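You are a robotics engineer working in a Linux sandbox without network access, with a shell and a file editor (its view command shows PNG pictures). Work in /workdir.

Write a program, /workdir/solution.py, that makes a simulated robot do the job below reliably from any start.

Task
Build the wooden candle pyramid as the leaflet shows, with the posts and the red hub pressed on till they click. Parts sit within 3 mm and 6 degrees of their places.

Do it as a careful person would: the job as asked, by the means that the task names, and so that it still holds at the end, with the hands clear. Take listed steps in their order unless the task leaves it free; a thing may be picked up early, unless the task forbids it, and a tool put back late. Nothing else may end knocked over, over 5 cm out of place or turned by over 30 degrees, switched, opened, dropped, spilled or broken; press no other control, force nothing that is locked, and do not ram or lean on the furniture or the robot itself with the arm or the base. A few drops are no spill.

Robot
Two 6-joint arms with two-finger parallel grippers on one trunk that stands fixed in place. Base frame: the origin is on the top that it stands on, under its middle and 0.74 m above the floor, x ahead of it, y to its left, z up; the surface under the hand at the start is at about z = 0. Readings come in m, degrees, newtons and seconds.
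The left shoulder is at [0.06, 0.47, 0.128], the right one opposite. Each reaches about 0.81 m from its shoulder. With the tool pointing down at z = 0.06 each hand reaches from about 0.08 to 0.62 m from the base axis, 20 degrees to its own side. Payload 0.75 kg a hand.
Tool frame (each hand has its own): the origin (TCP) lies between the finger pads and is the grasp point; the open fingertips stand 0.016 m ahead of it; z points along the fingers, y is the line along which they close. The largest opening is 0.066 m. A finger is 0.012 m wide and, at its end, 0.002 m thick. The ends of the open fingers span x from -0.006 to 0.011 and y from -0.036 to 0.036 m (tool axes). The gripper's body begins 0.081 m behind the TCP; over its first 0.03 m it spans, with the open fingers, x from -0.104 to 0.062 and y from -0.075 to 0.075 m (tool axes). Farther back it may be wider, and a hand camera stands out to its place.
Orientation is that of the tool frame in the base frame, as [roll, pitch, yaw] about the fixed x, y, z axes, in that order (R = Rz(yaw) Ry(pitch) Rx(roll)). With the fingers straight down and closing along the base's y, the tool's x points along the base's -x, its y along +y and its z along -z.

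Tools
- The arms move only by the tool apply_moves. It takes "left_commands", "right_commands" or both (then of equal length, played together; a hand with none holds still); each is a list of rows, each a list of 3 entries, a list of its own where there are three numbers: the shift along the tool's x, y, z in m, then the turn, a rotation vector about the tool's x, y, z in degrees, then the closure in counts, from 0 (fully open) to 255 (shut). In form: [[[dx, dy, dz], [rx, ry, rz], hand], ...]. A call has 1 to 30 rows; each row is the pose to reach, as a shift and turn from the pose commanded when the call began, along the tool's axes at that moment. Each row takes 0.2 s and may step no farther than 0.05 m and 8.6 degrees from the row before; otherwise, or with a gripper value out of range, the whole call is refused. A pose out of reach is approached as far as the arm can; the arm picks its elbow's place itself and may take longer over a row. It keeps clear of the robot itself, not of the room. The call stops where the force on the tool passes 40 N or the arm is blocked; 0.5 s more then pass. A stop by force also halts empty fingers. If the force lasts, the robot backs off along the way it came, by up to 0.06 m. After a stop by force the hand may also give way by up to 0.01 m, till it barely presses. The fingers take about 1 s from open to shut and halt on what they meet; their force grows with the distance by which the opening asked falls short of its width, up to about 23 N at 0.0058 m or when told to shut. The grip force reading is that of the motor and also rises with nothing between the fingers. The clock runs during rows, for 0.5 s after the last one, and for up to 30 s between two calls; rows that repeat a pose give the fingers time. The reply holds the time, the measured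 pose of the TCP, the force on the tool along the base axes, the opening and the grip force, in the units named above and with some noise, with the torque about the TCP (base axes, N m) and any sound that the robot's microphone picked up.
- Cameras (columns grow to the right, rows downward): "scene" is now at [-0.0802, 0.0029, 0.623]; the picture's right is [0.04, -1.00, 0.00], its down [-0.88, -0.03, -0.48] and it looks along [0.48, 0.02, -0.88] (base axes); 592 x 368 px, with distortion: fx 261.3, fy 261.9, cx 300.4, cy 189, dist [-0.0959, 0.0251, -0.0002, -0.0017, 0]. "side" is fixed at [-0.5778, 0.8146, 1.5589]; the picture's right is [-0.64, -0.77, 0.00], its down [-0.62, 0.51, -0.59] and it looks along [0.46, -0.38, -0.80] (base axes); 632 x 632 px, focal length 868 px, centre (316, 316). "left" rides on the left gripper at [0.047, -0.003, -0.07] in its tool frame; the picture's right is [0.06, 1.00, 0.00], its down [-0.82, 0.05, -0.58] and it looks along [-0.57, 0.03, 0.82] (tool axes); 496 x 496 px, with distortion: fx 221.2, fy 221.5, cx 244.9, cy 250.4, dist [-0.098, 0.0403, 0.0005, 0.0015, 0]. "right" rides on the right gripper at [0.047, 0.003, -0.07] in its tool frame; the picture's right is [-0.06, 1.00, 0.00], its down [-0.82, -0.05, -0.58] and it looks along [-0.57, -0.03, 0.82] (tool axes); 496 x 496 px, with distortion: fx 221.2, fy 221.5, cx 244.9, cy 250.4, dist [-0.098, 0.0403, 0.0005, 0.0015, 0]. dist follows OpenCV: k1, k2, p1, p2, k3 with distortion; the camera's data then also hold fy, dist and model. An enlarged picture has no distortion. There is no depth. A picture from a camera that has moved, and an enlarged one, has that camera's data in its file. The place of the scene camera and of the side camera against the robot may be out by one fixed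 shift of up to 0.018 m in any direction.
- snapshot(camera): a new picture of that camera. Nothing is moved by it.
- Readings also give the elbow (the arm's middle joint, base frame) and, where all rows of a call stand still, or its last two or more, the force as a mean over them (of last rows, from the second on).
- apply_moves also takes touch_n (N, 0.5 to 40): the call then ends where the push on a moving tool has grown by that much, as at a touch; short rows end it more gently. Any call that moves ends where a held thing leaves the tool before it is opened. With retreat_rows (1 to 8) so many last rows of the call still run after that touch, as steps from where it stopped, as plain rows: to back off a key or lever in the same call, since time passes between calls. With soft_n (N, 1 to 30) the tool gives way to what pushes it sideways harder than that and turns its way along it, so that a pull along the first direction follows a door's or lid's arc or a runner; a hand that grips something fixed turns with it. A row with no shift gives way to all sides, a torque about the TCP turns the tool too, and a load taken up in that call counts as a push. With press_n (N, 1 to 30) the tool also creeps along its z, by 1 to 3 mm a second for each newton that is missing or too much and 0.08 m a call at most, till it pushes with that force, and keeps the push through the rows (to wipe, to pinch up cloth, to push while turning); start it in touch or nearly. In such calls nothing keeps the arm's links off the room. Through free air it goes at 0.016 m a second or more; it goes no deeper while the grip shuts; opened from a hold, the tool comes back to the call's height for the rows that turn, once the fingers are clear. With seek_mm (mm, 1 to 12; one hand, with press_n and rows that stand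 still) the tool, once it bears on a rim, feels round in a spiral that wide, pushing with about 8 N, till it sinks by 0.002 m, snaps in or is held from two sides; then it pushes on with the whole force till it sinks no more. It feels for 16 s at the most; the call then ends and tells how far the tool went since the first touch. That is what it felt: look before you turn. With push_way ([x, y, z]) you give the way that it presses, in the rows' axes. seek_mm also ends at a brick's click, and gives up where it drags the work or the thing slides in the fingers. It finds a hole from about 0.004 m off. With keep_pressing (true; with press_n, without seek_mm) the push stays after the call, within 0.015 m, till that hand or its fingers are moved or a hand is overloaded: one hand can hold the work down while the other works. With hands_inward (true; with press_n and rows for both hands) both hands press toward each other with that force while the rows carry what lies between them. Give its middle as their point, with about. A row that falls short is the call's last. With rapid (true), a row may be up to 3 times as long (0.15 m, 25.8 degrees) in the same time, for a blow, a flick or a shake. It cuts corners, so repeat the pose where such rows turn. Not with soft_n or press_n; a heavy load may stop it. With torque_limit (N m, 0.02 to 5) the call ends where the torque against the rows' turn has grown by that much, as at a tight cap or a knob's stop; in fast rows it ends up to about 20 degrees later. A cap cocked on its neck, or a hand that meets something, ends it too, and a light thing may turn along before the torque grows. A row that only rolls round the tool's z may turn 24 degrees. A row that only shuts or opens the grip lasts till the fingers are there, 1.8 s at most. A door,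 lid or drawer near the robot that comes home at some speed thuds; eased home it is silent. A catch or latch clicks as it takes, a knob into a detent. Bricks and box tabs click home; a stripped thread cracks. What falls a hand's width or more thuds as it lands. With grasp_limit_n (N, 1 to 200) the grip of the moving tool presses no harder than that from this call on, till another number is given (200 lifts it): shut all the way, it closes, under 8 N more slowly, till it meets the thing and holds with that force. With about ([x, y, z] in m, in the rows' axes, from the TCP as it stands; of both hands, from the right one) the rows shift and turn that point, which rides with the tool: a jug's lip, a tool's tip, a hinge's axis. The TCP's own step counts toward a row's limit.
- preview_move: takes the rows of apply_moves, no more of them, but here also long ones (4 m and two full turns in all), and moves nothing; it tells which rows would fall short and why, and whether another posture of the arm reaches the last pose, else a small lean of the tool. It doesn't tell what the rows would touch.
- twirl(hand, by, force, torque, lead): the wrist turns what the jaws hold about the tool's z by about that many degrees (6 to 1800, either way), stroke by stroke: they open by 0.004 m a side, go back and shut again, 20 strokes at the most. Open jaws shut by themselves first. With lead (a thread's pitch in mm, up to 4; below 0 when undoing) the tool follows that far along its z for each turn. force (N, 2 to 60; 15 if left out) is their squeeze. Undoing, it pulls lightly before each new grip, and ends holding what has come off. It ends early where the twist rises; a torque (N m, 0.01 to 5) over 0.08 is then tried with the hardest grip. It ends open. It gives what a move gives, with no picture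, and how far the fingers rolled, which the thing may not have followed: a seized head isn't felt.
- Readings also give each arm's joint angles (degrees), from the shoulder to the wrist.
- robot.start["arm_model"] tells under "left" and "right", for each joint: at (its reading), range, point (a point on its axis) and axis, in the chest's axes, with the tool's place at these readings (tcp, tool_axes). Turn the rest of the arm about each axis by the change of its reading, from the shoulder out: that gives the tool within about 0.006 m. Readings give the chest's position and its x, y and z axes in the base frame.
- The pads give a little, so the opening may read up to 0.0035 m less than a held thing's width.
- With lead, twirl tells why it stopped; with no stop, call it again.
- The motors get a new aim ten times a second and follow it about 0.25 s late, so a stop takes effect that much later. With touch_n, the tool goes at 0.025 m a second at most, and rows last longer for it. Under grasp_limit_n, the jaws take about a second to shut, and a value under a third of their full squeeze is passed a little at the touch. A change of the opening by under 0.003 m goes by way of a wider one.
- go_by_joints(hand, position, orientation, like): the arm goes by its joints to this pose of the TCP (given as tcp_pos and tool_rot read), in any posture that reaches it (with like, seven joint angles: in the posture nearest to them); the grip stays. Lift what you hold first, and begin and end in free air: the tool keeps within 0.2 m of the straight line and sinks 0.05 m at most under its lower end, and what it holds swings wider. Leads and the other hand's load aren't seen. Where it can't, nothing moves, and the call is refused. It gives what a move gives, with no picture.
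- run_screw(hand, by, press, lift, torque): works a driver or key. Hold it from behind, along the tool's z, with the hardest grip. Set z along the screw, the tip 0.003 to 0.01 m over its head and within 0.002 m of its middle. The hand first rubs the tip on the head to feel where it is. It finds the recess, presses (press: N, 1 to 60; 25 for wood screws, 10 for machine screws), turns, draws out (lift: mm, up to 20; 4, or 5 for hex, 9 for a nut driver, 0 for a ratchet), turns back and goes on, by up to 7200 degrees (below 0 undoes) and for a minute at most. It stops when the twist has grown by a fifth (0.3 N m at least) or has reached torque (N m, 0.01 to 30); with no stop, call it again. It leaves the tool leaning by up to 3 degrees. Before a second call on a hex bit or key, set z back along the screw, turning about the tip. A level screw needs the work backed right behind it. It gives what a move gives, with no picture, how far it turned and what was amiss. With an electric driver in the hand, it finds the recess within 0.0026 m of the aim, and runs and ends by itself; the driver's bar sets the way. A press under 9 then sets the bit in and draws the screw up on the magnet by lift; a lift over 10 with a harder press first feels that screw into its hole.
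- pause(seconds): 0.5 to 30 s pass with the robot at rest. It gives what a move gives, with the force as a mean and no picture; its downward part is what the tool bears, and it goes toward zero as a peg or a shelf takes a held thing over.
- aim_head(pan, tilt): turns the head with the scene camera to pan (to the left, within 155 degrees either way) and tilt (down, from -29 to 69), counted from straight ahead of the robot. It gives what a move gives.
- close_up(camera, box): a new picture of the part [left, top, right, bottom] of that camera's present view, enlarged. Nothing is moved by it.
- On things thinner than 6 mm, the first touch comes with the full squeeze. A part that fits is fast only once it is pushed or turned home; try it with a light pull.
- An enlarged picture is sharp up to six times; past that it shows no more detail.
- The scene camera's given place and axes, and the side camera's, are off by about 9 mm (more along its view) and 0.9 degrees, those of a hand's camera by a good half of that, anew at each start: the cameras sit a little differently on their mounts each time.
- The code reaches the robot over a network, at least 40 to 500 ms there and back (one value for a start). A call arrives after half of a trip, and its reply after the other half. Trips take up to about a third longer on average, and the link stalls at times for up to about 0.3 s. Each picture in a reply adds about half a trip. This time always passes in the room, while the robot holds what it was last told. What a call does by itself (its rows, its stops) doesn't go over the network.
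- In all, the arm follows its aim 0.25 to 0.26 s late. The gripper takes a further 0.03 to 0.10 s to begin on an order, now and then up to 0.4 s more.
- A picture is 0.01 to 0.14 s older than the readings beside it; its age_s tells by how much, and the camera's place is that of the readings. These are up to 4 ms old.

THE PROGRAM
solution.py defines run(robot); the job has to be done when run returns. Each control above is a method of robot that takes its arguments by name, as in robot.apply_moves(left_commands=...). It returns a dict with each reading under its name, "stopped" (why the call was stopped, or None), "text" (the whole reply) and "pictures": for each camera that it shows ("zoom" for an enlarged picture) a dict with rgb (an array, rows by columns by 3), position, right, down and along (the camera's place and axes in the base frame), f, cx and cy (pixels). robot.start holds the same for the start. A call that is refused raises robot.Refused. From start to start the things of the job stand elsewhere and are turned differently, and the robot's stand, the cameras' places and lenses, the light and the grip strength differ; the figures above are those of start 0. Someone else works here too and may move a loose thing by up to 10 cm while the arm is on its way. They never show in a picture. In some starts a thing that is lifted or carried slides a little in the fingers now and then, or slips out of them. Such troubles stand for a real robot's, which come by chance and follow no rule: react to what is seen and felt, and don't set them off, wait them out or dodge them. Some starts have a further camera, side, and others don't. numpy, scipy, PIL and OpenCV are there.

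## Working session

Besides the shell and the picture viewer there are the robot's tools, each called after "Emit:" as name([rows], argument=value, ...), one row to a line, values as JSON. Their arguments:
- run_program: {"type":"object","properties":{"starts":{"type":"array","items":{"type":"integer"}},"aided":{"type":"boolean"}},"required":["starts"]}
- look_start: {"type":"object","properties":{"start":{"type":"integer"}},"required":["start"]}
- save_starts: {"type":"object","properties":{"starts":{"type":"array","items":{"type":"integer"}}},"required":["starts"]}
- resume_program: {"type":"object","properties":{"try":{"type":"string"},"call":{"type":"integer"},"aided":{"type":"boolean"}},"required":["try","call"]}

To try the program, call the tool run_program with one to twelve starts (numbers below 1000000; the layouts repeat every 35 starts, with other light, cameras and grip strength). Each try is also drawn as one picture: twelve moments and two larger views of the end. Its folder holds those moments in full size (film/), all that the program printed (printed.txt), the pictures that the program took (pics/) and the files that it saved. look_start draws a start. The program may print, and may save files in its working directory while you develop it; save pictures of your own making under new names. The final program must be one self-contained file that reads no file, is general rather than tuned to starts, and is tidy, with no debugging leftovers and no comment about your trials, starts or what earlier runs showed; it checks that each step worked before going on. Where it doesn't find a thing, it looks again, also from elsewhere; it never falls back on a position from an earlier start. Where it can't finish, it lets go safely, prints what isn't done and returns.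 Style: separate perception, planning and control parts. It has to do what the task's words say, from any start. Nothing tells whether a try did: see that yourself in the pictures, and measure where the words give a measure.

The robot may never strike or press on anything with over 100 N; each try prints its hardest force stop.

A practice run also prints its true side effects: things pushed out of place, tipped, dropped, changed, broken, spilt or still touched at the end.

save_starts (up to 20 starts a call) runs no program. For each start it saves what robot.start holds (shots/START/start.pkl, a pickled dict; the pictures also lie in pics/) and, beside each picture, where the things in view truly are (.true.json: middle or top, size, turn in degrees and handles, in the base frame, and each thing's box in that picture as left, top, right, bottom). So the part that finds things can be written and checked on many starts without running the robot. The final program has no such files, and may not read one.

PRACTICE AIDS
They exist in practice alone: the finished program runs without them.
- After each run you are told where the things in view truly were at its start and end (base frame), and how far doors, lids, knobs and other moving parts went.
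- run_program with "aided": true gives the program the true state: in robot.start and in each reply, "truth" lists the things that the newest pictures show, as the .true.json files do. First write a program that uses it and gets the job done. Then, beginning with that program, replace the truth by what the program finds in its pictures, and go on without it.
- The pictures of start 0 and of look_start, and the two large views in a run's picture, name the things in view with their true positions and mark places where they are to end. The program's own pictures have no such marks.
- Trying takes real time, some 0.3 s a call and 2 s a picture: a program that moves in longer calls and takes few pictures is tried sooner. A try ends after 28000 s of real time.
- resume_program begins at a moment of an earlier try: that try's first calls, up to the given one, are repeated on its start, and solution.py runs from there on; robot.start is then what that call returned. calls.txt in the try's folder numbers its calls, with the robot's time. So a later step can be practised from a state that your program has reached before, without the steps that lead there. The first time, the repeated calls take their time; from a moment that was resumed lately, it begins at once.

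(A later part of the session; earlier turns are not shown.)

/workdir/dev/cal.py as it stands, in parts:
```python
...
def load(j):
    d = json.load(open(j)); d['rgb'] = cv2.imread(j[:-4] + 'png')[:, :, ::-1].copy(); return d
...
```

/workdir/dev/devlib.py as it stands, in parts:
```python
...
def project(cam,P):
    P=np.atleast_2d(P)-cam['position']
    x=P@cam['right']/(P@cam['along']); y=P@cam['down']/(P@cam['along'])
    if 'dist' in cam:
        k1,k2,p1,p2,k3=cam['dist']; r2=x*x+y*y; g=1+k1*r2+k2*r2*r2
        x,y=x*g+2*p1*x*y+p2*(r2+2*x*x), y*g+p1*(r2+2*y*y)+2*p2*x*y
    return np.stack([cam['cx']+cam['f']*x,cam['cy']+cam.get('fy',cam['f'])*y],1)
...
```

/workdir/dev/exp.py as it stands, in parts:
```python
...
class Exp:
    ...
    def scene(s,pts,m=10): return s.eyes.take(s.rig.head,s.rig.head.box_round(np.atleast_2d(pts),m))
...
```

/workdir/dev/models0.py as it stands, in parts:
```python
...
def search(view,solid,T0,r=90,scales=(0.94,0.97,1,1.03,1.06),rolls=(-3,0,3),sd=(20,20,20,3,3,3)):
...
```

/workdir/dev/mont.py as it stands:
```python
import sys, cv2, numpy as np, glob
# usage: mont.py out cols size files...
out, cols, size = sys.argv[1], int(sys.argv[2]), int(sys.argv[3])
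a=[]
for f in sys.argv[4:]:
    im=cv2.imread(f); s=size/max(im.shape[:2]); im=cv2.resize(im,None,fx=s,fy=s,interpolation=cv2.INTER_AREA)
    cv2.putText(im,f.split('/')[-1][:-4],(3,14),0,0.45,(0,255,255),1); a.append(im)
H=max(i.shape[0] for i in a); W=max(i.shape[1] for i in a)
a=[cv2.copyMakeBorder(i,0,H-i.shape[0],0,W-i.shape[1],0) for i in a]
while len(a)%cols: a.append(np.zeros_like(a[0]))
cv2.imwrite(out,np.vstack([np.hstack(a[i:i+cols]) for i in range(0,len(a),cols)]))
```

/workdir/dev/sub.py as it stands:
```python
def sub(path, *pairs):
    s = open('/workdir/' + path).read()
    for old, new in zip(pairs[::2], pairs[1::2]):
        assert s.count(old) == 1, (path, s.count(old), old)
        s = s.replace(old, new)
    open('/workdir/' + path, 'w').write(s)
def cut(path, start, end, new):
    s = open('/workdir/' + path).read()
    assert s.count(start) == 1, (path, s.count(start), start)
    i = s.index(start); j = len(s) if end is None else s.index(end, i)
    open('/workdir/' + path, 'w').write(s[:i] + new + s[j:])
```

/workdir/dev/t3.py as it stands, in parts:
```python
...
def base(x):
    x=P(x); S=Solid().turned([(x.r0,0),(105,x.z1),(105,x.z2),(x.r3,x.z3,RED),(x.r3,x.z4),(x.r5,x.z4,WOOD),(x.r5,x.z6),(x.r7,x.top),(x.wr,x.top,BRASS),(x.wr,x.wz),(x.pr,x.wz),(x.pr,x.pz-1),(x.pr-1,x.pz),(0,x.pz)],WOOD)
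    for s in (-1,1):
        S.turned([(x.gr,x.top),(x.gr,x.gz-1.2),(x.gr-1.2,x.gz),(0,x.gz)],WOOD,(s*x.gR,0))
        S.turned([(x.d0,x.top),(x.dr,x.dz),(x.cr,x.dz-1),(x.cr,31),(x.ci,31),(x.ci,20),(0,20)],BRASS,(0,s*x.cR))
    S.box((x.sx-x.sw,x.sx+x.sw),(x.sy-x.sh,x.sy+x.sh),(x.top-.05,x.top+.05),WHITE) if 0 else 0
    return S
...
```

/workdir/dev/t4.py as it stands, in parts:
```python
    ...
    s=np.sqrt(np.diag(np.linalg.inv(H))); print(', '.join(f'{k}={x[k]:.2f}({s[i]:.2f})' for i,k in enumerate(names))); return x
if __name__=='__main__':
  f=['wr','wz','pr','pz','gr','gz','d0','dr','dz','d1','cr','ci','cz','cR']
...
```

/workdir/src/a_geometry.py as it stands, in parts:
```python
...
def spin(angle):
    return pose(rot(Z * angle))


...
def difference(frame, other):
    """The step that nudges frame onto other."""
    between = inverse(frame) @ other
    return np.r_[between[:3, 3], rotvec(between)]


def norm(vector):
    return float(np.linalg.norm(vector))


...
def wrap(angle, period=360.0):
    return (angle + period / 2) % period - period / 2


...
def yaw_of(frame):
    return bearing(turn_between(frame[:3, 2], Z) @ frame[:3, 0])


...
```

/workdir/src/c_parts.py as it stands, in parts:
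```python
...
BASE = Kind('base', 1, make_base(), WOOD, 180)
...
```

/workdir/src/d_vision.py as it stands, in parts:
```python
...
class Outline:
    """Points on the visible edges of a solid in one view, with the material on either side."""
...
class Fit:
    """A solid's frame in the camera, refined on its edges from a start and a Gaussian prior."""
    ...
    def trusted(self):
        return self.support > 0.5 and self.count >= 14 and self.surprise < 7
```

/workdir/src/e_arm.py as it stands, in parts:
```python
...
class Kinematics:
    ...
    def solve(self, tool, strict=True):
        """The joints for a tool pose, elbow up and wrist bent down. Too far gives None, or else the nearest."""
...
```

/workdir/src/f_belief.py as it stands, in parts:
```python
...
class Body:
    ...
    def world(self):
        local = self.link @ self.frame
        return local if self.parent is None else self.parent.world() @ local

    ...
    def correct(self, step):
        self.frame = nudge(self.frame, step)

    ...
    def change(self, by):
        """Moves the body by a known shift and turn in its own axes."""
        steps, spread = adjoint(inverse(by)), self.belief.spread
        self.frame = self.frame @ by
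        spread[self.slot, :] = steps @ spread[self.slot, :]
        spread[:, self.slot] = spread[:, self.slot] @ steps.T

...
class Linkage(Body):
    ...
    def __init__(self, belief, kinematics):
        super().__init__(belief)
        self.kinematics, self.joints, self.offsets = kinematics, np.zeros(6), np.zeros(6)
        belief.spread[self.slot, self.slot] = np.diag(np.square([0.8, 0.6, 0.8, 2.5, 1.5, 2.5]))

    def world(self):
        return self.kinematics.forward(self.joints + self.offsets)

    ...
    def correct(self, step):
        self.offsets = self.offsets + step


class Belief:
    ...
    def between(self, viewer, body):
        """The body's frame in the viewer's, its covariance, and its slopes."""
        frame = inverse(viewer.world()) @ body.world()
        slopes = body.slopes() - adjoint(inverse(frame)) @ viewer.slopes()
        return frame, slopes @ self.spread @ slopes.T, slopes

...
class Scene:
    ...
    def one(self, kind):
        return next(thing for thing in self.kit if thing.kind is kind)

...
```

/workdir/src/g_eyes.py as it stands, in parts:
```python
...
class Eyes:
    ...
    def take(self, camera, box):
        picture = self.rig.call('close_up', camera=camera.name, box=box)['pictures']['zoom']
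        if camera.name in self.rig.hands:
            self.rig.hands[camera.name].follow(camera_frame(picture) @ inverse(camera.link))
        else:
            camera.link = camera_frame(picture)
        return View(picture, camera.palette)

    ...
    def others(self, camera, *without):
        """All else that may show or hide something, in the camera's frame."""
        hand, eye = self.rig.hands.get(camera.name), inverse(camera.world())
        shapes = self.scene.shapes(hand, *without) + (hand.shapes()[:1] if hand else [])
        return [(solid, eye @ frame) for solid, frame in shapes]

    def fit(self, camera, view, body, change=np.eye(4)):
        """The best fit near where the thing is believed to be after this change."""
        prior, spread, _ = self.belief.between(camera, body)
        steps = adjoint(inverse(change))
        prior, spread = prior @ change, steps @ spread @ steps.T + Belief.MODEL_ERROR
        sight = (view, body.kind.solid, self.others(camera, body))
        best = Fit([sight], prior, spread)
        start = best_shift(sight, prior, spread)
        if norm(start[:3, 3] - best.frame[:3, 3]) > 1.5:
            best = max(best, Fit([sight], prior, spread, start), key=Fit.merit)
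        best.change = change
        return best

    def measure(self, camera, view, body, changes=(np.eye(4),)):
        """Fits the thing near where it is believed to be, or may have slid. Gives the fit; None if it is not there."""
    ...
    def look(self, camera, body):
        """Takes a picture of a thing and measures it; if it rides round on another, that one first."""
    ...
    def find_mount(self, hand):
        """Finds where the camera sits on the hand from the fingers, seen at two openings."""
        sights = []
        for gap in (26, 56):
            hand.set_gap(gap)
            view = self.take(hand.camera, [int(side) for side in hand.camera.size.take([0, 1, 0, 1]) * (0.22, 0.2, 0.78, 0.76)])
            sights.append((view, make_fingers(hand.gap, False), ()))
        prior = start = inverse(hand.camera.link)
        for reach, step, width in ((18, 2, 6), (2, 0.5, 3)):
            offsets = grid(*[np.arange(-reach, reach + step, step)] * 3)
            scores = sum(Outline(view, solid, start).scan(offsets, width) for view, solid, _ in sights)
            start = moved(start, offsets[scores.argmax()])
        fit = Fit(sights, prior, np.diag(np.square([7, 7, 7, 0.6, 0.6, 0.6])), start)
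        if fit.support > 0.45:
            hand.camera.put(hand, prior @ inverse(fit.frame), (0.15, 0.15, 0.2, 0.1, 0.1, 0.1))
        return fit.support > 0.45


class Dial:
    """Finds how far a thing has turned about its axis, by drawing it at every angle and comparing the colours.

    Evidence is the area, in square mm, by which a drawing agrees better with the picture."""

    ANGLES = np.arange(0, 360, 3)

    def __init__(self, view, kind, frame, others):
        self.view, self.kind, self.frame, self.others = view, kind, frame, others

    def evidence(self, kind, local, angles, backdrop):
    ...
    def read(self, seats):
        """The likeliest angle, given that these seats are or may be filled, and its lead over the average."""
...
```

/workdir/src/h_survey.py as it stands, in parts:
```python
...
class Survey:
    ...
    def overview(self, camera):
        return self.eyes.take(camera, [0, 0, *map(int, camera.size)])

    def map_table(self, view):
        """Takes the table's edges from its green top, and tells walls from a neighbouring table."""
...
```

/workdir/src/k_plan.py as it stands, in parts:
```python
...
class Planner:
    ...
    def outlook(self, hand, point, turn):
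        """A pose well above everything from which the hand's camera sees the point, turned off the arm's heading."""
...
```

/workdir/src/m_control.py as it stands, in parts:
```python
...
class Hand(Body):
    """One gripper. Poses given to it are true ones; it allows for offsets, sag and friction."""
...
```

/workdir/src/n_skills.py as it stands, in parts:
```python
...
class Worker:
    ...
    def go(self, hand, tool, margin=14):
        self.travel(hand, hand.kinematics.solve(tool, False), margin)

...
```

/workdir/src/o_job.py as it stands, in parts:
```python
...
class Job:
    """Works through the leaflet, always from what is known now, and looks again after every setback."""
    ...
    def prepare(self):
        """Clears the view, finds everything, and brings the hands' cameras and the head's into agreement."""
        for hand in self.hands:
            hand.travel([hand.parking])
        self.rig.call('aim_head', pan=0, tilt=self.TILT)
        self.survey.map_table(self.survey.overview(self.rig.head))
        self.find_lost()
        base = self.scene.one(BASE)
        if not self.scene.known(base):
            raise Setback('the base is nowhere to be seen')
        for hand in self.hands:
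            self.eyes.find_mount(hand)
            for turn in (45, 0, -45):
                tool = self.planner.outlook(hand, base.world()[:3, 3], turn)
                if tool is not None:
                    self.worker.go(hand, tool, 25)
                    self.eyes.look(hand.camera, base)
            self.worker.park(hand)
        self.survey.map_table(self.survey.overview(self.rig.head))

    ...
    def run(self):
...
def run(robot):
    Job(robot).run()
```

```bash
cd /workdir && for r in 028 029 030 031 032 033 034 035 036 037; do echo -n "$r: "; for d in runs/${r}_*; do echo -n "$(ls $d/pics 2>/dev/null | wc -l) "; done; echo; done; df -h /workdir | tail -1
```

```text
028: 0 0 0 0 0 0 0 0 0 0 0 0 
029: 0 0 0 0 0 0 0 0 0 0 0 0 
030: 0 0 0 0 0 0 0 0 0 0 0 0 
031: 0 0 0 0 0 0 0 0 0 0 0 0 
032: 0 0 0 0 0 0 0 0 0 0 0 0 
033: 0 0 0 0 0 0 0 0 0 0 0 0 
034: 518 582 430 410 508 454 406 472 416 422 672 496 
035: 430 482 484 478 406 430 442 472 460 530 452 542 
036: 406 494 496 484 428 652 410 464 446 606 442 468 
037: 428 516 470 1250 484 
/dev/vda        252G  6.5G   75G   8% /
```

Emit:
save_starts(starts=[21,22,23,24,25,26,27,28,29,31,32,33,34,55,56,57,58,59,60,62])

```text
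shots/21: start.pkl, pics/000_scene.true.json, pics/000_right.true.json, pics/000_left.true.json, pics/000_side.true.json
shots/22: start.pkl, pics/000_scene.true.json, pics/000_right.true.json, pics/000_left.true.json, pics/000_side.true.json
shots/23: start.pkl, pics/000_scene.true.json, pics/000_right.true.json, pics/000_left.true.json, pics/000_side.true.json
shots/24: start.pkl, pics/000_scene.true.json, pics/000_right.true.json, pics/000_left.true.json, pics/000_side.true.json
shots/25: start.pkl, pics/000_scene.true.json, pics/000_right.true.json, pics/000_left.true.json, pics/000_side.true.json
shots/26: start.pkl, pics/000_scene.true.json, pics/000_right.true.json, pics/000_left.true.json, pics/000_side.true.json
shots/27: start.pkl, pics/000_scene.true.json, pics/000_right.true.json, pics/000_left.true.json, pics/000_side.true.json
shots/28: start.pkl, pics/000_scene.true.json, pics/000_right.true.json, pics/000_left.true.json, pics/000_side.true.json
shots/29: start.pkl, pics/000_scene.true.json, pics/000_right.true.json, pics/000_left.true.json, pics/000_side.true.json
shots/31: start.pkl, pics/000_scene.true.json, pics/000_right.true.json, pics/000_left.true.json, pics/000_side.true.json
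shots/32: start.pkl, pics/000_scene.true.json, pics/000_right.true.json, pics/000_left.true.json, pics/000_side.true.json
shots/33: start.pkl, pics/000_scene.true.json, pics/000_right.true.json, pics/000_left.true.json, pics/000_side.true.json
shots/34: start.pkl, pics/000_scene.true.json, pics/000_right.true.json, pics/000_left.true.json, pics/000_side.true.json
shots/55: start.pkl, pics/000_scene.true.json, pics/000_right.true.json, pics/000_left.true.json, pics/000_side.true.json
shots/56: start.pkl, pics/000_scene.true.json, pics/000_right.true.json, pics/000_left.true.json, pics/000_side.true.json
shots/57: start.pkl, pics/000_scene.true.json, pics/000_right.true.json, pics/000_left.true.json, pics/000_side.true.json
shots/58: start.pkl, pics/000_scene.true.json, pics/000_right.true.json, pics/000_left.true.json, pics/000_side.true.json
shots/59: start.pkl, pics/000_scene.true.json, pics/000_right.true.json, pics/000_left.true.json, pics/000_side.true.json
shots/60: start.pkl, pics/000_scene.true.json, pics/000_right.true.json, pics/000_left.true.json, pics/000_side.true.json
shots/62: start.pkl, pics/000_scene.true.json, pics/000_right.true.json, pics/000_left.true.json, pics/000_side.true.json
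```

Emit:
save_starts(starts=[63,140,141,142,143,144,146,147,148,150,151])

```text
shots/63: start.pkl, pics/000_scene.true.json, pics/000_right.true.json, pics/000_left.true.json, pics/000_side.true.json
shots/140: start.pkl, pics/000_scene.true.json, pics/000_right.true.json, pics/000_left.true.json, pics/000_side.true.json
shots/141: start.pkl, pics/000_scene.true.json, pics/000_right.true.json, pics/000_left.true.json, pics/000_side.true.json
shots/142: start.pkl, pics/000_scene.true.json, pics/000_right.true.json, pics/000_left.true.json, pics/000_side.true.json
shots/143: start.pkl, pics/000_scene.true.json, pics/000_right.true.json, pics/000_left.true.json, pics/000_side.true.json
shots/144: start.pkl, pics/000_scene.true.json, pics/000_right.true.json, pics/000_left.true.json, pics/000_side.true.json
shots/146: start.pkl, pics/000_scene.true.json, pics/000_right.true.json, pics/000_left.true.json, pics/000_side.true.json
shots/147: start.pkl, pics/000_scene.true.json, pics/000_right.true.json, pics/000_left.true.json, pics/000_side.true.json
shots/148: start.pkl, pics/000_scene.true.json, pics/000_right.true.json, pics/000_left.true.json, pics/000_side.true.json
shots/150: start.pkl, pics/000_scene.true.json, pics/000_right.true.json, pics/000_left.true.json, pics/000_side.true.json
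shots/151: start.pkl, pics/000_scene.true.json, pics/000_right.true.json, pics/000_left.true.json, pics/000_side.true.json
```

```bash
cd /workdir && python - <<'E'
import json
d=json.load(open('shots/30/pics/000_scene.true.json'))
print(type(d), str(d)[:400])
E
```

```text
<class 'dict'> {'time_s': 0.0, 'things': [{'name': 'pyramid base', 'centre': [0.328, 0.007, 0.016], 'size': [0.21, 0.21, 0.031], 'yaw': -96.0, 'tilt': 0, 'foot_top_z': [0.0, 0.031], 'box': [261, 144, 351, 221]}, {'name': 'turntable', 'centre': [0.439, -0.255, 0.076], 'size': [0.1, 0.1, 0.152], 'yaw': -82.0, 'tilt': 0, 'foot_top_z': [0.0, 0.152], 'box': [388, 103, 429, 164]}, {'name': 'wooden snowman', 'centre': 
```

```bash
cd /workdir && cat > dev/cal.py <<'E'
import sys, glob, json, pickle, re, time, os
src = os.environ.get('SRC', 'src')
exec(''.join(open(f).read() for f in sorted(glob.glob(f'/workdir/{src}/*.py'))))
exec(os.environ.get('PATCH', ''))
np.set_printoptions(precision=1, suppress=True, linewidth=220)
def load(j):
    d = json.load(open(j)); d['rgb'] = cv2.imread(j[:-4] + 'png')[:, :, ::-1].copy(); return d
class Fake:
    Refused = KeyError
    def close_up(self, **k): return dict(text='', pictures=dict(zoom=load(self.js.pop(0))))
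def ishead(j):
    m = json.load(open(j)); return m['position'][2] > 0.6 and m['position'][0] < 0
def replay(run):
    n = int(run.split('start')[1]); robot = Fake(); robot.start = pickle.load(open(f'shots/{n}/start.pkl', 'rb'))
    job = Job(robot); eyes, head, base = job.eyes, job.rig.head, job.scene.one(BASE); B = job.rig.belief
    Hand.set_gap = lambda self, gap: robot.start.update({f'{self.name}_finger_gap': (gap - 0.1) / 1000})
    for h in job.hands: h.arm.joints = h.parking
    robot.js = js = sorted(glob.glob(f'runs/{run}/pics/0[0-9][0-9]_zoom.json')); kinds = [ishead(j) for j in js]
    first = kinds.index(False); hs = js[first:kinds.index(True, first)]
    cache = f'/tmp/cal_{run}.pkl'
    if not os.path.exists(cache):
        job.survey.map_table(job.survey.overview(head)); job.survey.search(head, job.survey.overview(head))
        pickle.dump((B.spread, [(b.frame, b.link, b.slack, b in job.scene.found) for b in B.bodies]), open(cache, 'wb'))
    spread, states = pickle.load(open(cache, 'rb')); k = job.rig.head.parent.slot.start; B.spread[k:, k:] = spread[k:, k:]
    for b, s in zip(B.bodies, states):
        b.frame, b.link, b.slack = s[:3]
        if s[3]: job.scene.found.add(b)
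    for h in job.hands: h.arm.joints = h.parking
    ys = [json.load(open(j))['position'] for j in hs]; split = next(k for k in range(2, len(hs)) if norm(np.subtract(ys[k], ys[k + 1])) < 0.003)
    out = []; t = 0; low = []
    for hand, robot.js in zip(job.hands, (hs[:split], hs[split:])):
        eyes.find_mount(hand)
        for k in range(len(robot.js)):
            view = eyes.take(hand.camera, None); t0 = time.process_time()
            f = eyes.measure(hand.camera, view, base); out.append(f'{f.support:.2f}/{f.surprise:.1f}' if f else 'FAIL'); t += time.process_time() - t0; low.append(f.support if f else 0)
            if os.environ.get('DRAW') and f:
                im = view.rgb.copy()
                for p in Outline(view, BASE.solid, f.frame, eyes.others(hand.camera, base), count=400).pixels: cv2.circle(im, tuple(np.round(p * 16).astype(int)), 10, (0, 255, 255), -1, cv2.LINE_AA, 4)
                cv2.imwrite(f'/tmp/cal_{n}_{hand.name[0]}{k}.png', im[:, :, ::-1])
        hand.arm.joints = hand.parking
    tr = [t for t in json.load(open(f'shots/{n}/pics/000_scene.true.json'))['things'] if 'base' in t['name']][0]
    err = np.r_[base.world()[:2, 3] - np.array(tr['centre'][:2]) * 1000, wrap(yaw_of(base.world()) - tr['yaw'], 180)]
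    print(n, *out, err, *(h.arm.offsets[3:] for h in job.hands), f'{t:.1f}s', flush=True)
    return np.r_[np.mean(low), np.abs(err)]
ALL = [d.split('/')[1] for d in sorted(glob.glob('runs/03[456]_*'))]
if __name__ == '__main__':
    r = np.array([replay(run) for run in sys.argv[1:] or ALL]); print('mean', r.mean(0).round(3).tolist())
E
export OMP_NUM_THREADS=1; time python dev/cal.py
```

```text
20 0.91/2.8 0.93/2.6 0.94/1.4 0.90/1.6 0.94/0.6 0.95/0.9 [ 7.1 -3.2 -0.6] [-2.3 -3.6  0.5] [-1.9 -0.6 -3.5] 0.9s
21 0.85/2.1 0.93/2.2 0.92/1.4 0.81/1.5 0.87/2.2 0.91/1.5 [-0.6  5.7 -0.3] [ 1.  -1.7  4.2] [ 4.7 -0.1 -3.1] 1.5s
22 0.90/2.6 0.94/1.1 0.92/2.1 0.81/1.8 0.91/2.8 0.91/0.6 [-0.5  2.4 -0. ] [ 5.5 -1.   2.2] [ 2.6  1.2 -0.5] 1.1s
23 0.88/1.9 0.93/1.3 0.92/0.8 0.86/1.7 0.92/1.8 0.93/1.8 [-0.   2.6 -0.1] [ 4.   0.5 -0.6] [ 2.9 -0.7  2.2] 1.1s
24 0.86/1.4 0.91/1.0 0.89/1.0 0.89/0.7 0.91/0.5 0.95/1.2 [-1.1 -1.6 -0.1] [-1.   0.9  1.2] [-1.3  0.6  0.6] 0.9s
25 0.94/2.0 0.94/1.8 0.95/0.7 0.88/0.8 0.92/1.0 0.92/0.4 [ 5.4 -3.5 -0.7] [-2.3 -3.5  1.4] [-0.5  0.1  1.1] 1.3s
26 0.92/0.5 0.96/1.2 0.96/0.7 0.92/1.1 0.92/1.2 0.94/0.9 [ 4.9 -0.6 -0.6] [-0.4 -0.8  0.1] [ 1.9 -0.9 -0.9] 1.1s
27 0.92/1.0 0.95/1.0 0.91/2.2 0.85/0.8 0.86/1.7 0.90/1.0 [2.2 2.  0.3] [ 2.6  0.  -0.2] [ 1.2  0.  -0.3] 0.9s
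28 0.88/1.2 0.92/0.6 0.92/1.1 0.72/2.5 0.72/2.8 0.79/2.3 [-2.3 -3.1 -0.6] [ 0.1 -0.4 -0.7] [-1.2  3.4 -3.5] 1.1s
29 0.91/2.7 0.95/1.3 0.94/1.4 0.72/2.1 0.92/2.6 0.91/0.8 [ 1.  -3.9 -1.1] [ 2.  -2.  -3.2] [2.  2.5 1.9] 1.2s
30 0.92/1.2 0.96/2.0 0.93/1.5 0.80/1.8 0.82/3.7 0.80/1.9 [-7.9  6.4 -5.2] [ 0.  -1.2  2. ] [6.6 0.7 2.2] 1.4s
31 0.87/1.2 0.94/0.9 0.93/1.5 0.76/1.6 0.92/2.5 0.92/1.1 [-0.7 -0.6 -0.4] [ 1.4 -1.1 -1.9] [ 2.6  2.  -1.9] 1.0s
32 0.89/2.3 0.95/1.4 0.93/1.8 0.89/2.2 0.92/0.8 0.92/1.2 [ 7.2 -2.7 -1. ] [ 2.5 -2.9 -1.8] [-3.6 -1.1  0.8] 1.0s
33 0.94/1.6 0.94/1.0 0.94/0.8 0.92/1.3 0.93/1.4 0.94/1.2 [3.1 0.5 0.2] [ 2.  -1.6  0.5] [ 1.5  0.  -3. ] 1.0s
34 0.91/1.8 0.95/0.9 0.94/2.0 0.91/1.3 0.93/1.3 0.94/1.4 [ 2.2  0.1 -0. ] [ 0.4 -0.3 -3.8] [-1.1 -1.4 -2.4] 0.9s
55 0.92/2.5 0.93/2.6 0.93/1.2 0.90/1.5 0.93/0.8 0.92/1.3 [ 5.7 -3.8 -0.9] [-2.3 -3.7  0.7] [-1.9 -0.6 -2.7] 0.9s
56 0.93/2.1 0.96/2.7 0.96/1.2 0.73/1.7 0.93/3.2 0.93/1.1 [ 3.   0.3 -0.9] [ 1.  -1.9  4.6] [ 4.9 -0.1 -2.8] 1.1s
57 0.92/2.7 0.94/1.3 0.93/1.3 0.87/0.8 0.90/2.9 0.92/0.6 [-3.3  3.1  0. ] [ 5.5 -1.1  2.1] [ 2.9  1.2 -0.3] 1.4s
58 0.93/2.6 0.95/1.7 0.96/0.5 0.91/1.7 0.92/1.0 0.95/1.1 [0.1 3.4 0.3] [ 4.   0.5 -0.5] [ 2.9 -0.7  1.6] 1.0s
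59 0.93/1.4 0.95/1.5 0.94/1.5 0.90/0.8 0.89/1.7 0.94/1.1 [-1.2 -0.3  0.2] [-1.   0.9  1.3] [-1.2  0.4  0.4] 1.0s
60 0.88/2.4 0.91/2.0 0.92/0.6 0.90/1.1 0.93/0.6 0.95/1.0 [ 7.7 -5.5 -0.6] [-2.3 -3.4  1.3] [-0.5  0.1  0.9] 1.1s
61 0.90/0.5 0.95/0.9 0.93/0.8 0.89/1.1 0.91/1.0 0.95/0.6 [ 7.   0.5 -0.4] [-0.4 -0.9  0.7] [ 1.8 -1.2 -1.1] 1.3s
62 0.89/1.1 0.93/0.4 0.91/0.8 0.84/1.0 0.88/1.3 0.94/1.0 [2.4 2.8 0.5] [ 2.6  0.  -0. ] [ 1.2 -0.  -0.5] 1.0s
63 0.95/1.0 0.94/1.4 0.96/0.8 0.74/2.6 0.80/2.3 0.85/1.2 [-2.  -2.3 -0.9] [ 0.2 -0.4 -0.1] [-1.   3.2 -3.9] 1.0s
140 0.93/0.9 0.94/1.1 0.93/1.7 0.83/1.3 0.88/1.0 0.89/1.5 [-2.7 -1.8 -0.2] [-0.5  0.4  1.1] [-2.6  1.2  0.1] 0.9s
141 0.91/2.1 0.95/2.1 0.95/2.4 0.87/2.0 0.89/3.0 0.89/1.1 [-0.9  1.1 -1. ] [ 4.6 -1.4 -0.5] [2.  1.3 2. ] 1.0s
142 0.90/1.5 0.94/0.7 0.93/1.7 0.77/1.1 0.83/1.0 0.82/4.1 [1.  0.4 0.7] [-1.7  1.7  2.4] [0.7 0.1 3.7] 1.3s
143 0.90/1.8 0.93/1.4 0.93/1.2 0.84/1.8 0.87/1.2 0.90/0.9 [ 1.9  0.7 -0.7] [ 3.2 -0.2 -0.5] [-1.7 -1.7 -1.6] 1.0s
144 0.91/1.6 0.94/0.6 0.95/1.3 0.92/1.8 0.93/1.1 0.93/0.9 [-0.4 -0.2  0.1] [-2.9  0.6  1.6] [2.  0.9 0.4] 1.0s
145 0.93/1.2 0.95/0.6 0.94/1.2 0.87/1.2 0.94/1.1 0.92/1.3 [-2.   1.4  0. ] [3.1 0.4 0. ] [-0.9  0.8  2.2] 1.0s
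146 0.92/1.0 0.94/0.8 0.93/0.7 0.78/1.4 0.94/1.4 0.88/1.6 [2.9 1.3 2.1] [ 1.4 -0.1  0.1] [ 1.3 -1.3  3.5] 1.3s
147 0.91/1.4 0.93/1.0 0.92/1.1 0.89/1.1 0.93/1.0 0.92/1.3 [ 1.8  1.9 -0.1] [ 2.2  0.6 -2.4] [-0.5 -1.5  1. ] 1.0s
148 0.93/0.8 0.94/0.5 0.94/0.8 0.78/1.4 0.89/2.2 0.89/1.5 [ 1.1 -0.8  0. ] [-1.1  0.1 -0.4] [-1.6  0.2 -4.5] 1.1s
149 0.90/2.3 0.94/2.0 0.94/0.6 0.84/1.9 0.90/3.5 0.93/1.4 [-2.   5.3 -0.6] [ 3.2 -2.5  1.2] [ 6.1  1.1 -1. ] 1.4s
150 0.91/1.8 0.95/0.9 0.94/2.0 0.87/0.9 0.88/1.4 0.89/1.5 [4.  1.3 0.3] [ 1.4 -0.2 -0.3] [-1.2 -0.6 -0.9] 1.2s
151 0.93/2.1 0.93/1.7 0.95/1.1 0.90/1.4 0.95/2.1 0.95/0.7 [-0.9 -0.2 -0.8] [ 1.9 -0.8  1.1] [ 0.1  1.  -2.5] 1.0s
mean [0.906, 2.779, 2.149, 0.628]
real	6m34.255s
user	6m18.050s
sys	0m11.465s
```

```bash
cd /workdir && python - <<'E'
exec(open('/workdir/dev/sub.py').read())
sub('src/g_eyes.py',
'''        """The best fit near where the thing is believed to be after this change."""''',
'''        """The best fit near where the thing is believed to be after this change.

        The base's round rim fits at any turn, so all turns within the doubt are tried for its cups and pegs."""''',
'''            best = max(best, Fit([sight], prior, spread, start), key=Fit.merit)
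        best.change''',
'''            best = max(best, Fit([sight], prior, spread, start), key=Fit.merit)
        turns = np.outer(np.arange(2, min(4 * np.sqrt(spread[5, 5]), 13), 2), (-1, 1)).ravel() if body.kind is BASE else []
        best = max([best] + [Fit([sight], prior, spread, best.frame @ spin(turn)) for turn in turns], key=Fit.merit)
        best.change''')
sub('src/f_belief.py','[0.8, 0.6, 0.8, 2.5, 1.5, 2.5]','[0.9, 0.6, 0.8, 3.2, 2, 3]')
E
export OMP_NUM_THREADS=1; A=$(ls -d runs/03[456]_* | sed 's/runs.//'); (python dev/cal.py $(echo "$A" | head -18) > /tmp/a.txt & python dev/cal.py $(echo "$A" | tail -18) > /tmp/b.txt; wait); cat /tmp/a.txt /tmp/b.txt
```

```text
20 0.91/2.4 0.92/2.4 0.94/1.6 0.91/1.3 0.94/0.6 0.95/0.8 [ 7.4 -3.3 -0.6] [-2.3 -3.7  0.5] [-1.9 -0.7 -3.5] 2.6s
21 0.92/2.0 0.93/1.9 0.94/1.3 0.76/1.8 0.80/2.6 0.83/1.8 [5.  1.7 0.4] [ 1.  -1.8  4.1] [ 4.7 -0.1 -2.6] 3.4s
22 0.92/2.3 0.95/1.0 0.92/2.0 0.86/1.9 0.91/2.3 0.91/0.5 [-0.6  2.3 -0. ] [ 5.6 -1.   2.2] [ 2.6  1.2 -0.5] 2.7s
23 0.89/1.8 0.93/1.1 0.91/0.8 0.87/1.4 0.92/1.7 0.93/1.8 [-0.   2.6 -0.1] [ 4.   0.6 -0.6] [ 2.9 -0.7  2.2] 2.7s
24 0.87/1.4 0.91/0.9 0.90/1.1 0.90/0.7 0.91/0.4 0.95/1.2 [-1.1 -1.6 -0.1] [-1.   0.9  1.2] [-1.3  0.7  0.6] 2.8s
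25 0.93/1.7 0.94/1.4 0.95/0.8 0.88/1.2 0.92/0.9 0.92/0.4 [ 7.5 -4.6 -0.7] [-2.3 -3.6  1.5] [-0.5  0.   0.9] 2.8s
26 0.92/0.5 0.96/1.2 0.95/0.7 0.94/1.0 0.92/1.2 0.94/0.8 [ 5.  -0.6 -0.6] [-0.4 -0.8  0.1] [ 1.9 -0.9 -0.9] 2.7s
27 0.93/0.8 0.96/1.0 0.90/2.1 0.84/0.7 0.86/1.7 0.90/1.0 [2.4 1.9 0.2] [ 2.6  0.  -0.2] [ 1.2  0.  -0.3] 2.6s
28 0.89/1.2 0.91/0.6 0.92/1.2 0.81/2.3 0.85/1.5 0.90/1.7 [-5.2 -3.3 -1.3] [ 0.1 -0.4 -0.4] [-1.1  3.6 -4.4] 3.1s
29 0.92/2.5 0.95/1.1 0.94/1.1 0.79/2.0 0.92/2.1 0.88/0.8 [ 0.8 -4.2 -1.1] [ 2.1 -2.  -3.3] [2.  2.6 1.9] 2.9s
30 0.94/1.1 0.96/1.9 0.93/1.5 0.81/2.8 0.94/2.5 0.93/1.3 [ 2.9 -0.4 -0.5] [-0.  -1.2  2.2] [6.4 0.4 2.1] 2.6s
31 0.88/1.1 0.94/0.9 0.93/1.4 0.84/2.0 0.92/2.1 0.91/0.8 [-0.6 -0.8 -0.4] [ 1.4 -1.1 -2. ] [ 2.7  2.1 -2. ] 2.9s
32 0.92/2.1 0.94/1.2 0.93/1.6 0.90/1.9 0.92/0.8 0.93/1.2 [ 7.  -2.7 -1. ] [ 2.5 -3.  -1.8] [-3.6 -1.1  0.9] 2.7s
33 0.94/1.4 0.94/0.9 0.94/0.7 0.92/1.2 0.94/1.3 0.94/1.1 [3.3 0.4 0.3] [ 2.  -1.6  0.5] [ 1.5  0.  -3.1] 2.8s
34 0.92/1.7 0.95/0.8 0.94/1.9 0.92/1.1 0.93/1.3 0.94/1.4 [ 2.2  0.1 -0. ] [ 0.4 -0.3 -3.8] [-1.1 -1.4 -2.5] 2.6s
55 0.91/2.1 0.93/2.3 0.92/1.3 0.90/1.2 0.93/0.8 0.93/1.4 [ 5.7 -3.9 -0.9] [-2.3 -3.8  0.7] [-1.9 -0.6 -2.8] 2.5s
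56 0.94/2.0 0.96/2.4 0.96/1.2 0.80/1.8 0.93/2.8 0.93/1.0 [ 3.2  0.2 -0.9] [ 0.9 -2.   4.7] [ 4.9 -0.1 -2.9] 2.9s
57 0.91/2.2 0.95/1.3 0.93/1.3 0.77/1.8 0.89/2.5 0.91/0.9 [-1.7  3.1  0.1] [ 5.5 -1.1  2. ] [ 2.7  1.3 -0.4] 2.9s
mean [0.911, 3.423, 2.105, 0.519]
58 0.94/2.4 0.96/1.5 0.96/0.6 0.91/1.5 0.93/1.0 0.95/1.1 [0.  3.4 0.3] [ 4.   0.5 -0.6] [ 2.9 -0.7  1.6] 2.6s
59 0.93/1.4 0.95/1.4 0.93/1.5 0.91/0.7 0.89/1.7 0.94/1.1 [-1.2 -0.3  0.2] [-1.1  0.9  1.3] [-1.2  0.5  0.4] 2.7s
60 0.90/2.0 0.91/1.7 0.92/0.6 0.90/1.0 0.93/0.6 0.95/1.0 [ 7.8 -5.6 -0.6] [-2.3 -3.5  1.3] [-0.5  0.1  0.9] 3.0s
61 0.91/0.8 0.95/1.2 0.94/0.8 0.89/1.1 0.91/1.1 0.94/0.5 [ 6.5  0.5 -0.3] [-0.5 -0.8  0.5] [ 1.9 -1.  -1.1] 2.7s
62 0.90/1.0 0.93/0.4 0.91/0.8 0.86/1.0 0.88/1.3 0.94/0.9 [2.5 2.7 0.5] [ 2.6  0.  -0. ] [ 1.2 -0.  -0.6] 2.8s
63 0.95/1.0 0.94/1.4 0.95/0.9 0.81/2.3 0.87/1.8 0.91/0.6 [-3.7 -2.5 -1.3] [ 0.1 -0.5  0.1] [-1.   3.3 -4.5] 3.0s
140 0.93/0.9 0.95/1.1 0.93/1.6 0.84/1.2 0.88/0.9 0.89/1.5 [-2.8 -1.7 -0.2] [-0.5  0.4  1.1] [-2.7  1.2  0.2] 2.8s
141 0.94/2.0 0.95/1.9 0.96/2.2 0.90/1.9 0.91/2.8 0.89/1.1 [-0.9  0.9 -1. ] [ 4.6 -1.5 -0.5] [2.  1.3 2. ] 2.6s
142 0.90/1.3 0.94/0.7 0.93/1.7 0.85/2.0 0.89/2.0 0.91/1.7 [1.7 1.5 0.4] [-1.7  1.7  2.4] [ 0.7 -0.7  5.6] 2.8s
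143 0.91/1.7 0.94/1.3 0.93/1.1 0.85/1.5 0.88/1.1 0.90/1.0 [ 1.7  0.7 -0.6] [ 3.2 -0.2 -0.5] [-1.7 -1.7 -1.6] 2.7s
144 0.91/1.5 0.94/0.6 0.95/1.2 0.92/1.6 0.93/1.1 0.93/0.8 [-0.2 -0.2  0.1] [-2.9  0.6  1.6] [2.1 0.9 0.4] 2.5s
145 0.93/1.0 0.95/0.6 0.94/1.2 0.88/1.2 0.94/1.0 0.92/1.2 [-2.2  1.4 -0. ] [ 3.1  0.4 -0. ] [-0.9  0.8  2.2] 2.8s
146 0.92/1.0 0.94/0.7 0.93/0.8 0.87/1.9 0.94/1.7 0.93/2.2 [4.  5.7 0.8] [ 1.4 -0.1 -0.1] [ 1.2 -2.   5.2] 2.7s
147 0.91/1.3 0.93/1.0 0.92/1.1 0.89/0.9 0.93/0.9 0.92/1.2 [ 1.7  1.9 -0.1] [ 2.2  0.6 -2.4] [-0.5 -1.5  1. ] 2.7s
148 0.93/0.7 0.95/0.5 0.93/0.8 0.86/1.6 0.93/0.9 0.89/1.2 [ 0.8 -0.8 -0.1] [-1.1  0.1 -0.3] [-1.5  0.3 -4.7] 2.8s
149 0.91/2.0 0.94/1.8 0.94/0.6 0.74/2.7 0.86/3.5 0.85/1.2 [ 5.8  0.3 -0.5] [ 3.2 -2.5  1.3] [ 6.   0.8 -0.9] 3.1s
150 0.91/1.7 0.95/1.0 0.94/2.0 0.87/0.9 0.88/1.4 0.89/1.5 [4.  1.3 0.3] [ 1.4 -0.2 -0.3] [-1.2 -0.6 -0.9] 2.9s
151 0.93/1.9 0.93/1.6 0.95/1.2 0.92/1.4 0.95/1.9 0.95/0.7 [-1.1 -0.3 -0.8] [ 1.9 -0.8  1.1] [ 0.1  1.  -2.5] 2.7s
mean [0.916, 2.693, 1.768, 0.448]
```

```bash
cd /workdir && export OMP_NUM_THREADS=1; DRAW=1 python dev/cal.py 034_start21 036_start149 035_start57 034_start29 >/dev/null; python dev/mont.py /tmp/m.png 3 640 /tmp/cal_21_r0.png /tmp/cal_21_r1.png /tmp/cal_149_r0.png /tmp/cal_149_r1.png /tmp/cal_57_r0.png /tmp/cal_29_r0.png
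```

```text
(no output)
```

View /tmp/m.png

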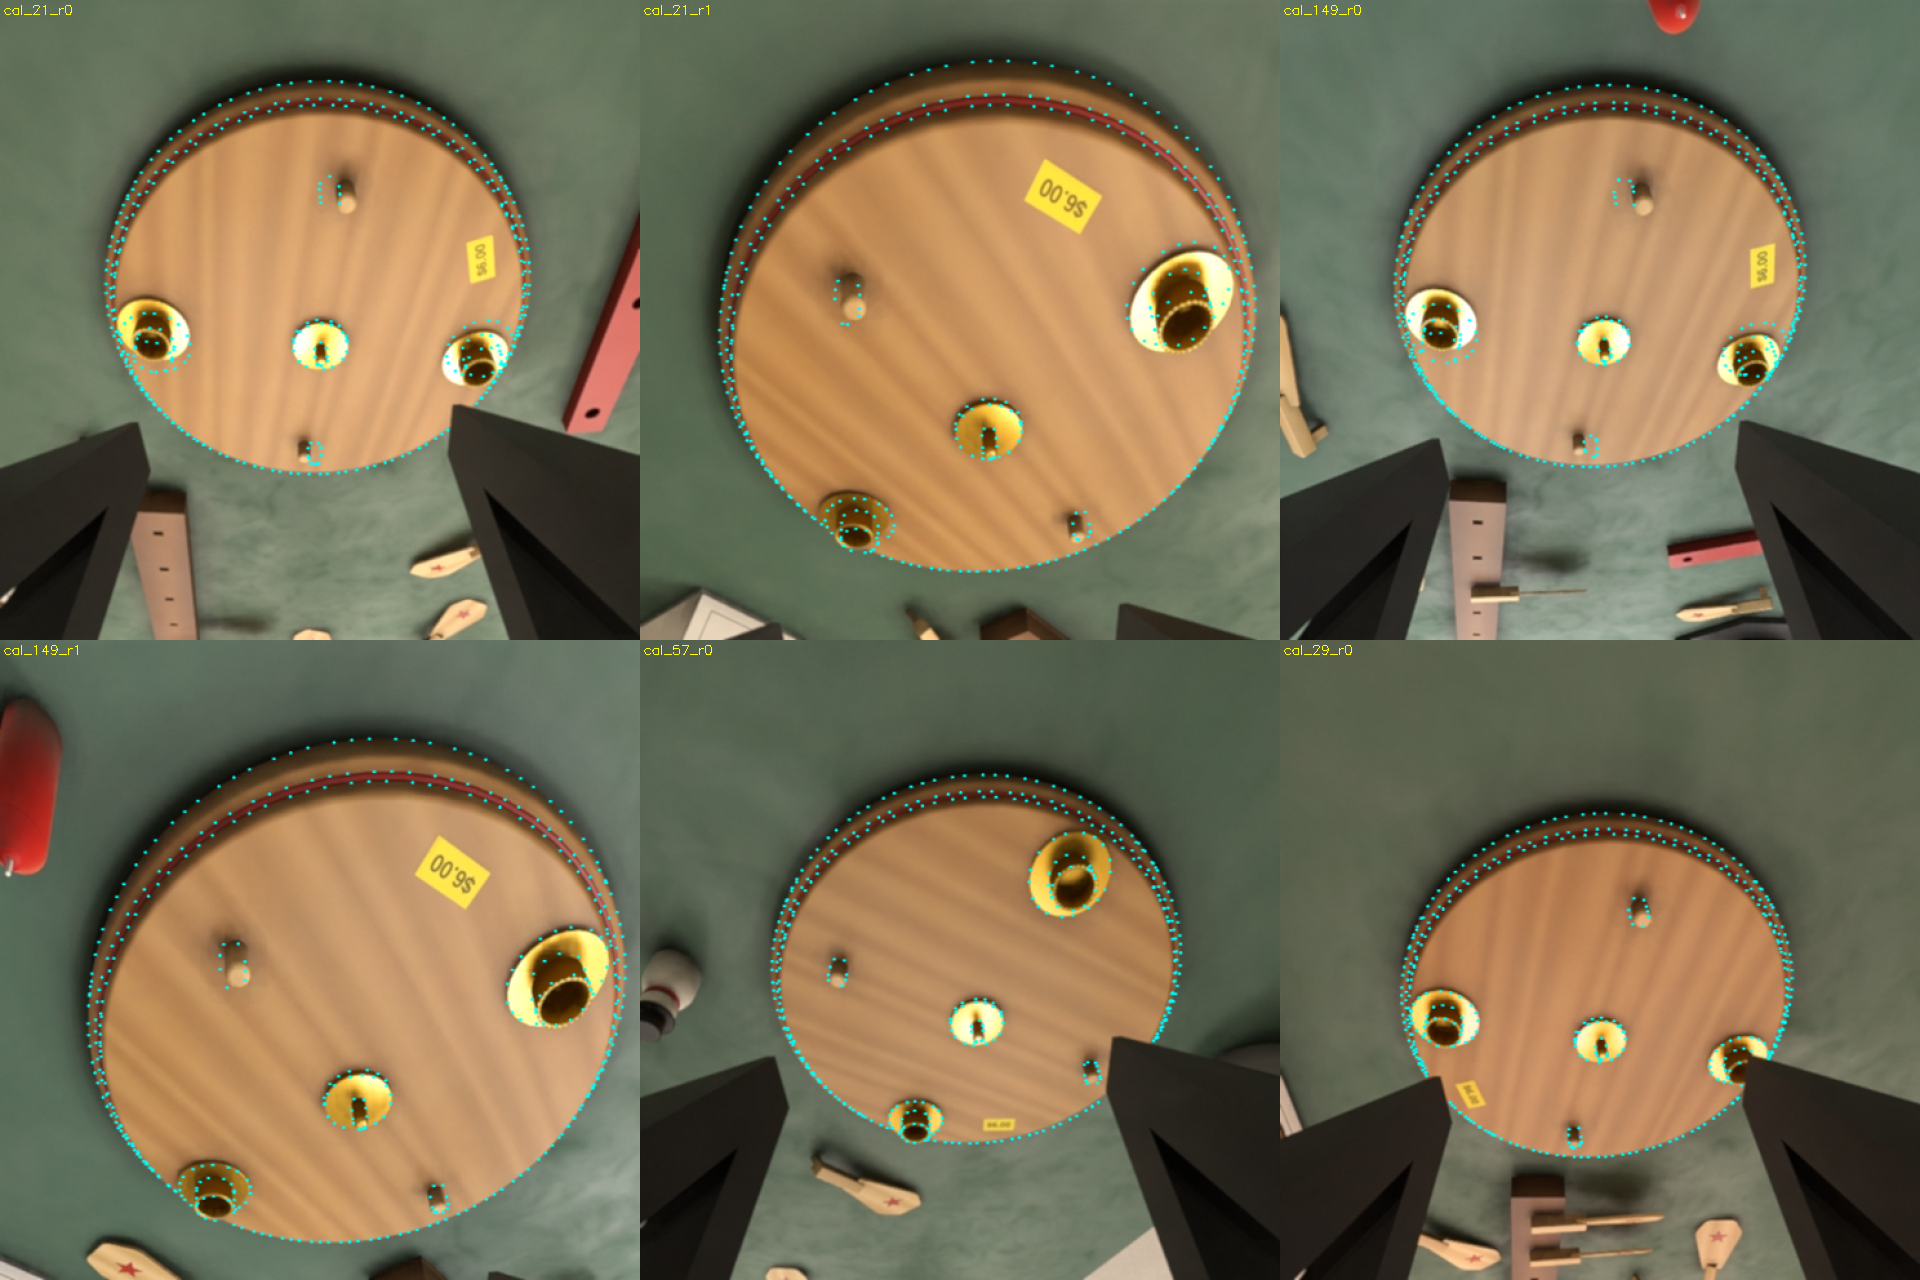

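```bash
cd /workdir && python - <<'E'
exec(open('/workdir/dev/sub.py').read())
sub('src/g_eyes.py',
'''        return fit.support > 0.45

''',
'''        return fit.support > 0.45

    def find_wrist(self, hand, body):
        """Roughly sets the wrist's offsets from the sight of a known thing. They are too large for one step of the belief."""
        view = self.frame(hand.camera, [body])
        for _ in range(2):
            fit = self.fit(hand.camera, view, body)
            frame, spread, slopes = self.belief.between(hand.camera, body)
            if fit.trusted():
                steps = self.belief.spread @ slopes.T @ np.linalg.solve(spread, difference(frame, fit.frame))
                hand.arm.correct(steps[hand.arm.slot] * (0, 0, 0, 1, 1, 1))

''')
sub('src/o_job.py',
'''            for turn in (45, 0, -45):
                tool = self.planner.outlook(hand, base.world()[:3, 3], turn)
                if tool is not None:
                    self.worker.go(hand, tool, 25)
                    self.eyes.look(hand.camera, base)
''',
'''            outlooks = (self.planner.outlook(hand, base.world()[:3, 3], turn) for turn in (45, 0, -45))
            for count, tool in enumerate(tool for tool in outlooks if tool is not None):
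                self.worker.go(hand, tool, 25)
                if count == 0:
                    self.eyes.find_wrist(hand, base)
                self.eyes.look(hand.camera, base)
''')
sub('dev/cal.py','''        eyes.find_mount(hand)
''','''        eyes.find_mount(hand)
        if hasattr(eyes, 'find_wrist'):
            if run < '038': robot.js.insert(0, robot.js[0])
            eyes.find_wrist(hand, base)
''')
E
cat > dev/calall.sh <<'E'
export OMP_NUM_THREADS=1; cd /workdir; A=$(ls -d runs/03[456]_* | sed 's/runs.//'); (python dev/cal.py $(echo "$A" | head -18) > /tmp/a.txt & python dev/cal.py $(echo "$A" | tail -18) > /tmp/b.txt; wait); cat /tmp/a.txt /tmp/b.txt
E
bash dev/calall.sh | cut -d'[' -f1,2
```

```text
20 0.90/1.2 0.94/1.7 0.94/1.4 0.91/0.3 0.94/0.8 0.96/0.6 [ 6.5 -3.1 -0.5] 
21 0.91/1.1 0.94/0.7 0.92/0.7 0.75/1.6 0.77/2.8 0.80/2.5 [7.1 1.2 0.4] 
22 0.92/0.7 0.95/0.9 0.92/2.0 0.87/2.0 0.91/2.2 0.92/0.6 [ 0.3  2.6 -0.2] 
23 0.89/1.4 0.93/0.8 0.92/0.9 0.87/0.6 0.92/1.4 0.93/2.0 [ 0.2  2.6 -0.1] 
24 0.88/1.2 0.92/0.7 0.90/1.1 0.90/0.6 0.90/0.5 0.95/1.2 [-1.2 -1.5 -0.1] 
25 0.93/0.5 0.95/0.7 0.95/0.7 0.88/1.1 0.92/0.9 0.92/0.4 [ 7.7 -4.8 -0.6] 
26 0.92/0.4 0.96/1.2 0.95/0.7 0.93/0.9 0.92/1.3 0.94/0.8 [ 5.1 -0.5 -0.5] 
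27 0.92/0.4 0.95/1.1 0.91/2.2 0.85/0.7 0.86/1.7 0.91/1.1 [2.4 2.  0.3] 
28 0.88/1.1 0.91/0.6 0.92/1.2 0.81/0.9 0.87/1.7 0.90/1.1 [-5.4 -2.9 -1.5] 
29 0.92/2.1 0.95/1.1 0.94/0.7 0.81/1.5 0.92/1.9 0.89/0.8 [-0.1 -3.5 -1.1] 
30 0.94/0.9 0.96/1.6 0.93/1.5 0.78/2.1 0.94/2.7 0.93/1.8 [ 3.6  0.  -0.5] 
31 0.88/0.8 0.94/1.0 0.93/1.3 0.87/1.9 0.92/1.9 0.91/0.7 [-0.4 -0.8 -0.4] 
32 0.92/1.6 0.94/0.9 0.93/1.4 0.91/1.3 0.92/0.9 0.93/1.2 [ 6.7 -2.3 -1. ] 
33 0.94/1.1 0.94/0.7 0.93/0.8 0.92/1.0 0.93/1.2 0.94/1.1 [3.7 0.2 0.3] 
34 0.92/1.1 0.94/1.4 0.93/1.8 0.92/0.6 0.93/1.3 0.94/1.3 [ 2.7 -0.2 -0.1] 
55 0.91/1.0 0.95/1.8 0.93/1.2 0.90/0.2 0.93/1.2 0.92/1.3 [ 5.3 -3.7 -0.9] 
56 0.94/1.7 0.96/1.5 0.95/1.2 0.84/1.9 0.93/1.9 0.93/0.9 [ 4.5 -0.4 -0.7] 
57 0.92/1.0 0.95/0.4 0.94/1.4 0.79/1.9 0.90/2.4 0.91/1.0 [-0.8  3.1  0. ] 
mean [0.912, 3.531, 1.973, 0.515]
58 0.95/2.2 0.96/1.2 0.95/0.6 0.93/1.0 0.93/0.5 0.94/0.8 [0.  3.4 0.2] 
59 0.94/1.3 0.95/1.2 0.94/1.5 0.91/0.6 0.89/1.7 0.94/1.2 [-1.3 -0.2  0.1] 
60 0.89/0.8 0.93/0.8 0.91/0.5 0.89/0.9 0.92/0.6 0.95/1.0 [ 7.8 -5.7 -0.5] 
61 0.91/0.7 0.95/1.2 0.94/0.8 0.90/0.9 0.91/1.0 0.94/0.5 [ 6.7  0.4 -0.3] 
62 0.90/0.6 0.93/0.5 0.91/0.8 0.85/0.9 0.88/1.3 0.93/1.0 [2.6 2.8 0.5] 
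63 0.95/0.9 0.95/1.3 0.95/0.9 0.85/1.3 0.89/2.7 0.92/0.9 [-4.5 -2.3 -1.6] 
140 0.93/0.9 0.95/1.2 0.93/1.5 0.86/1.0 0.89/0.9 0.88/1.5 [-2.7 -1.8 -0.2] 
141 0.93/1.7 0.95/1.6 0.95/2.1 0.91/1.8 0.92/2.6 0.90/1.2 [-0.3  0.7 -0.9] 
142 0.92/0.6 0.95/0.8 0.94/1.6 0.86/0.9 0.88/1.9 0.91/1.5 [0.6 1.6 0.3] 
143 0.91/1.6 0.94/1.0 0.92/1.1 0.86/1.1 0.89/1.1 0.91/1.0 [ 1.8  0.5 -0.6] 
144 0.91/1.2 0.95/0.6 0.95/0.9 0.92/1.3 0.93/1.3 0.93/1.0 [-0.2 -0.3  0.1] 
145 0.93/0.2 0.95/0.8 0.95/1.4 0.88/1.0 0.92/1.1 0.92/1.2 [-2.1  1.4 -0. ] 
146 0.92/0.8 0.94/0.8 0.93/0.8 0.87/0.4 0.93/1.8 0.93/1.9 [4.  6.2 0.7] 
147 0.91/1.0 0.93/0.8 0.92/1.1 0.89/0.6 0.93/0.8 0.92/1.3 [ 1.9  1.8 -0.1] 
148 0.93/0.6 0.95/0.6 0.93/0.8 0.86/0.2 0.92/1.4 0.89/1.1 [ 0.9 -0.7 -0.1] 
149 0.92/1.5 0.94/0.9 0.93/0.5 0.73/2.1 0.82/3.8 0.80/1.2 [8.8 0.8 0.1] 
150 0.92/1.6 0.95/1.1 0.95/2.1 0.86/0.7 0.88/1.3 0.90/1.6 [3.9 1.4 0.3] 
151 0.92/1.6 0.93/1.1 0.95/0.9 0.91/1.2 0.95/1.8 0.95/0.8 [-0.8 -0.6 -0.8] 
mean [0.916, 2.828, 1.8, 0.419]
```

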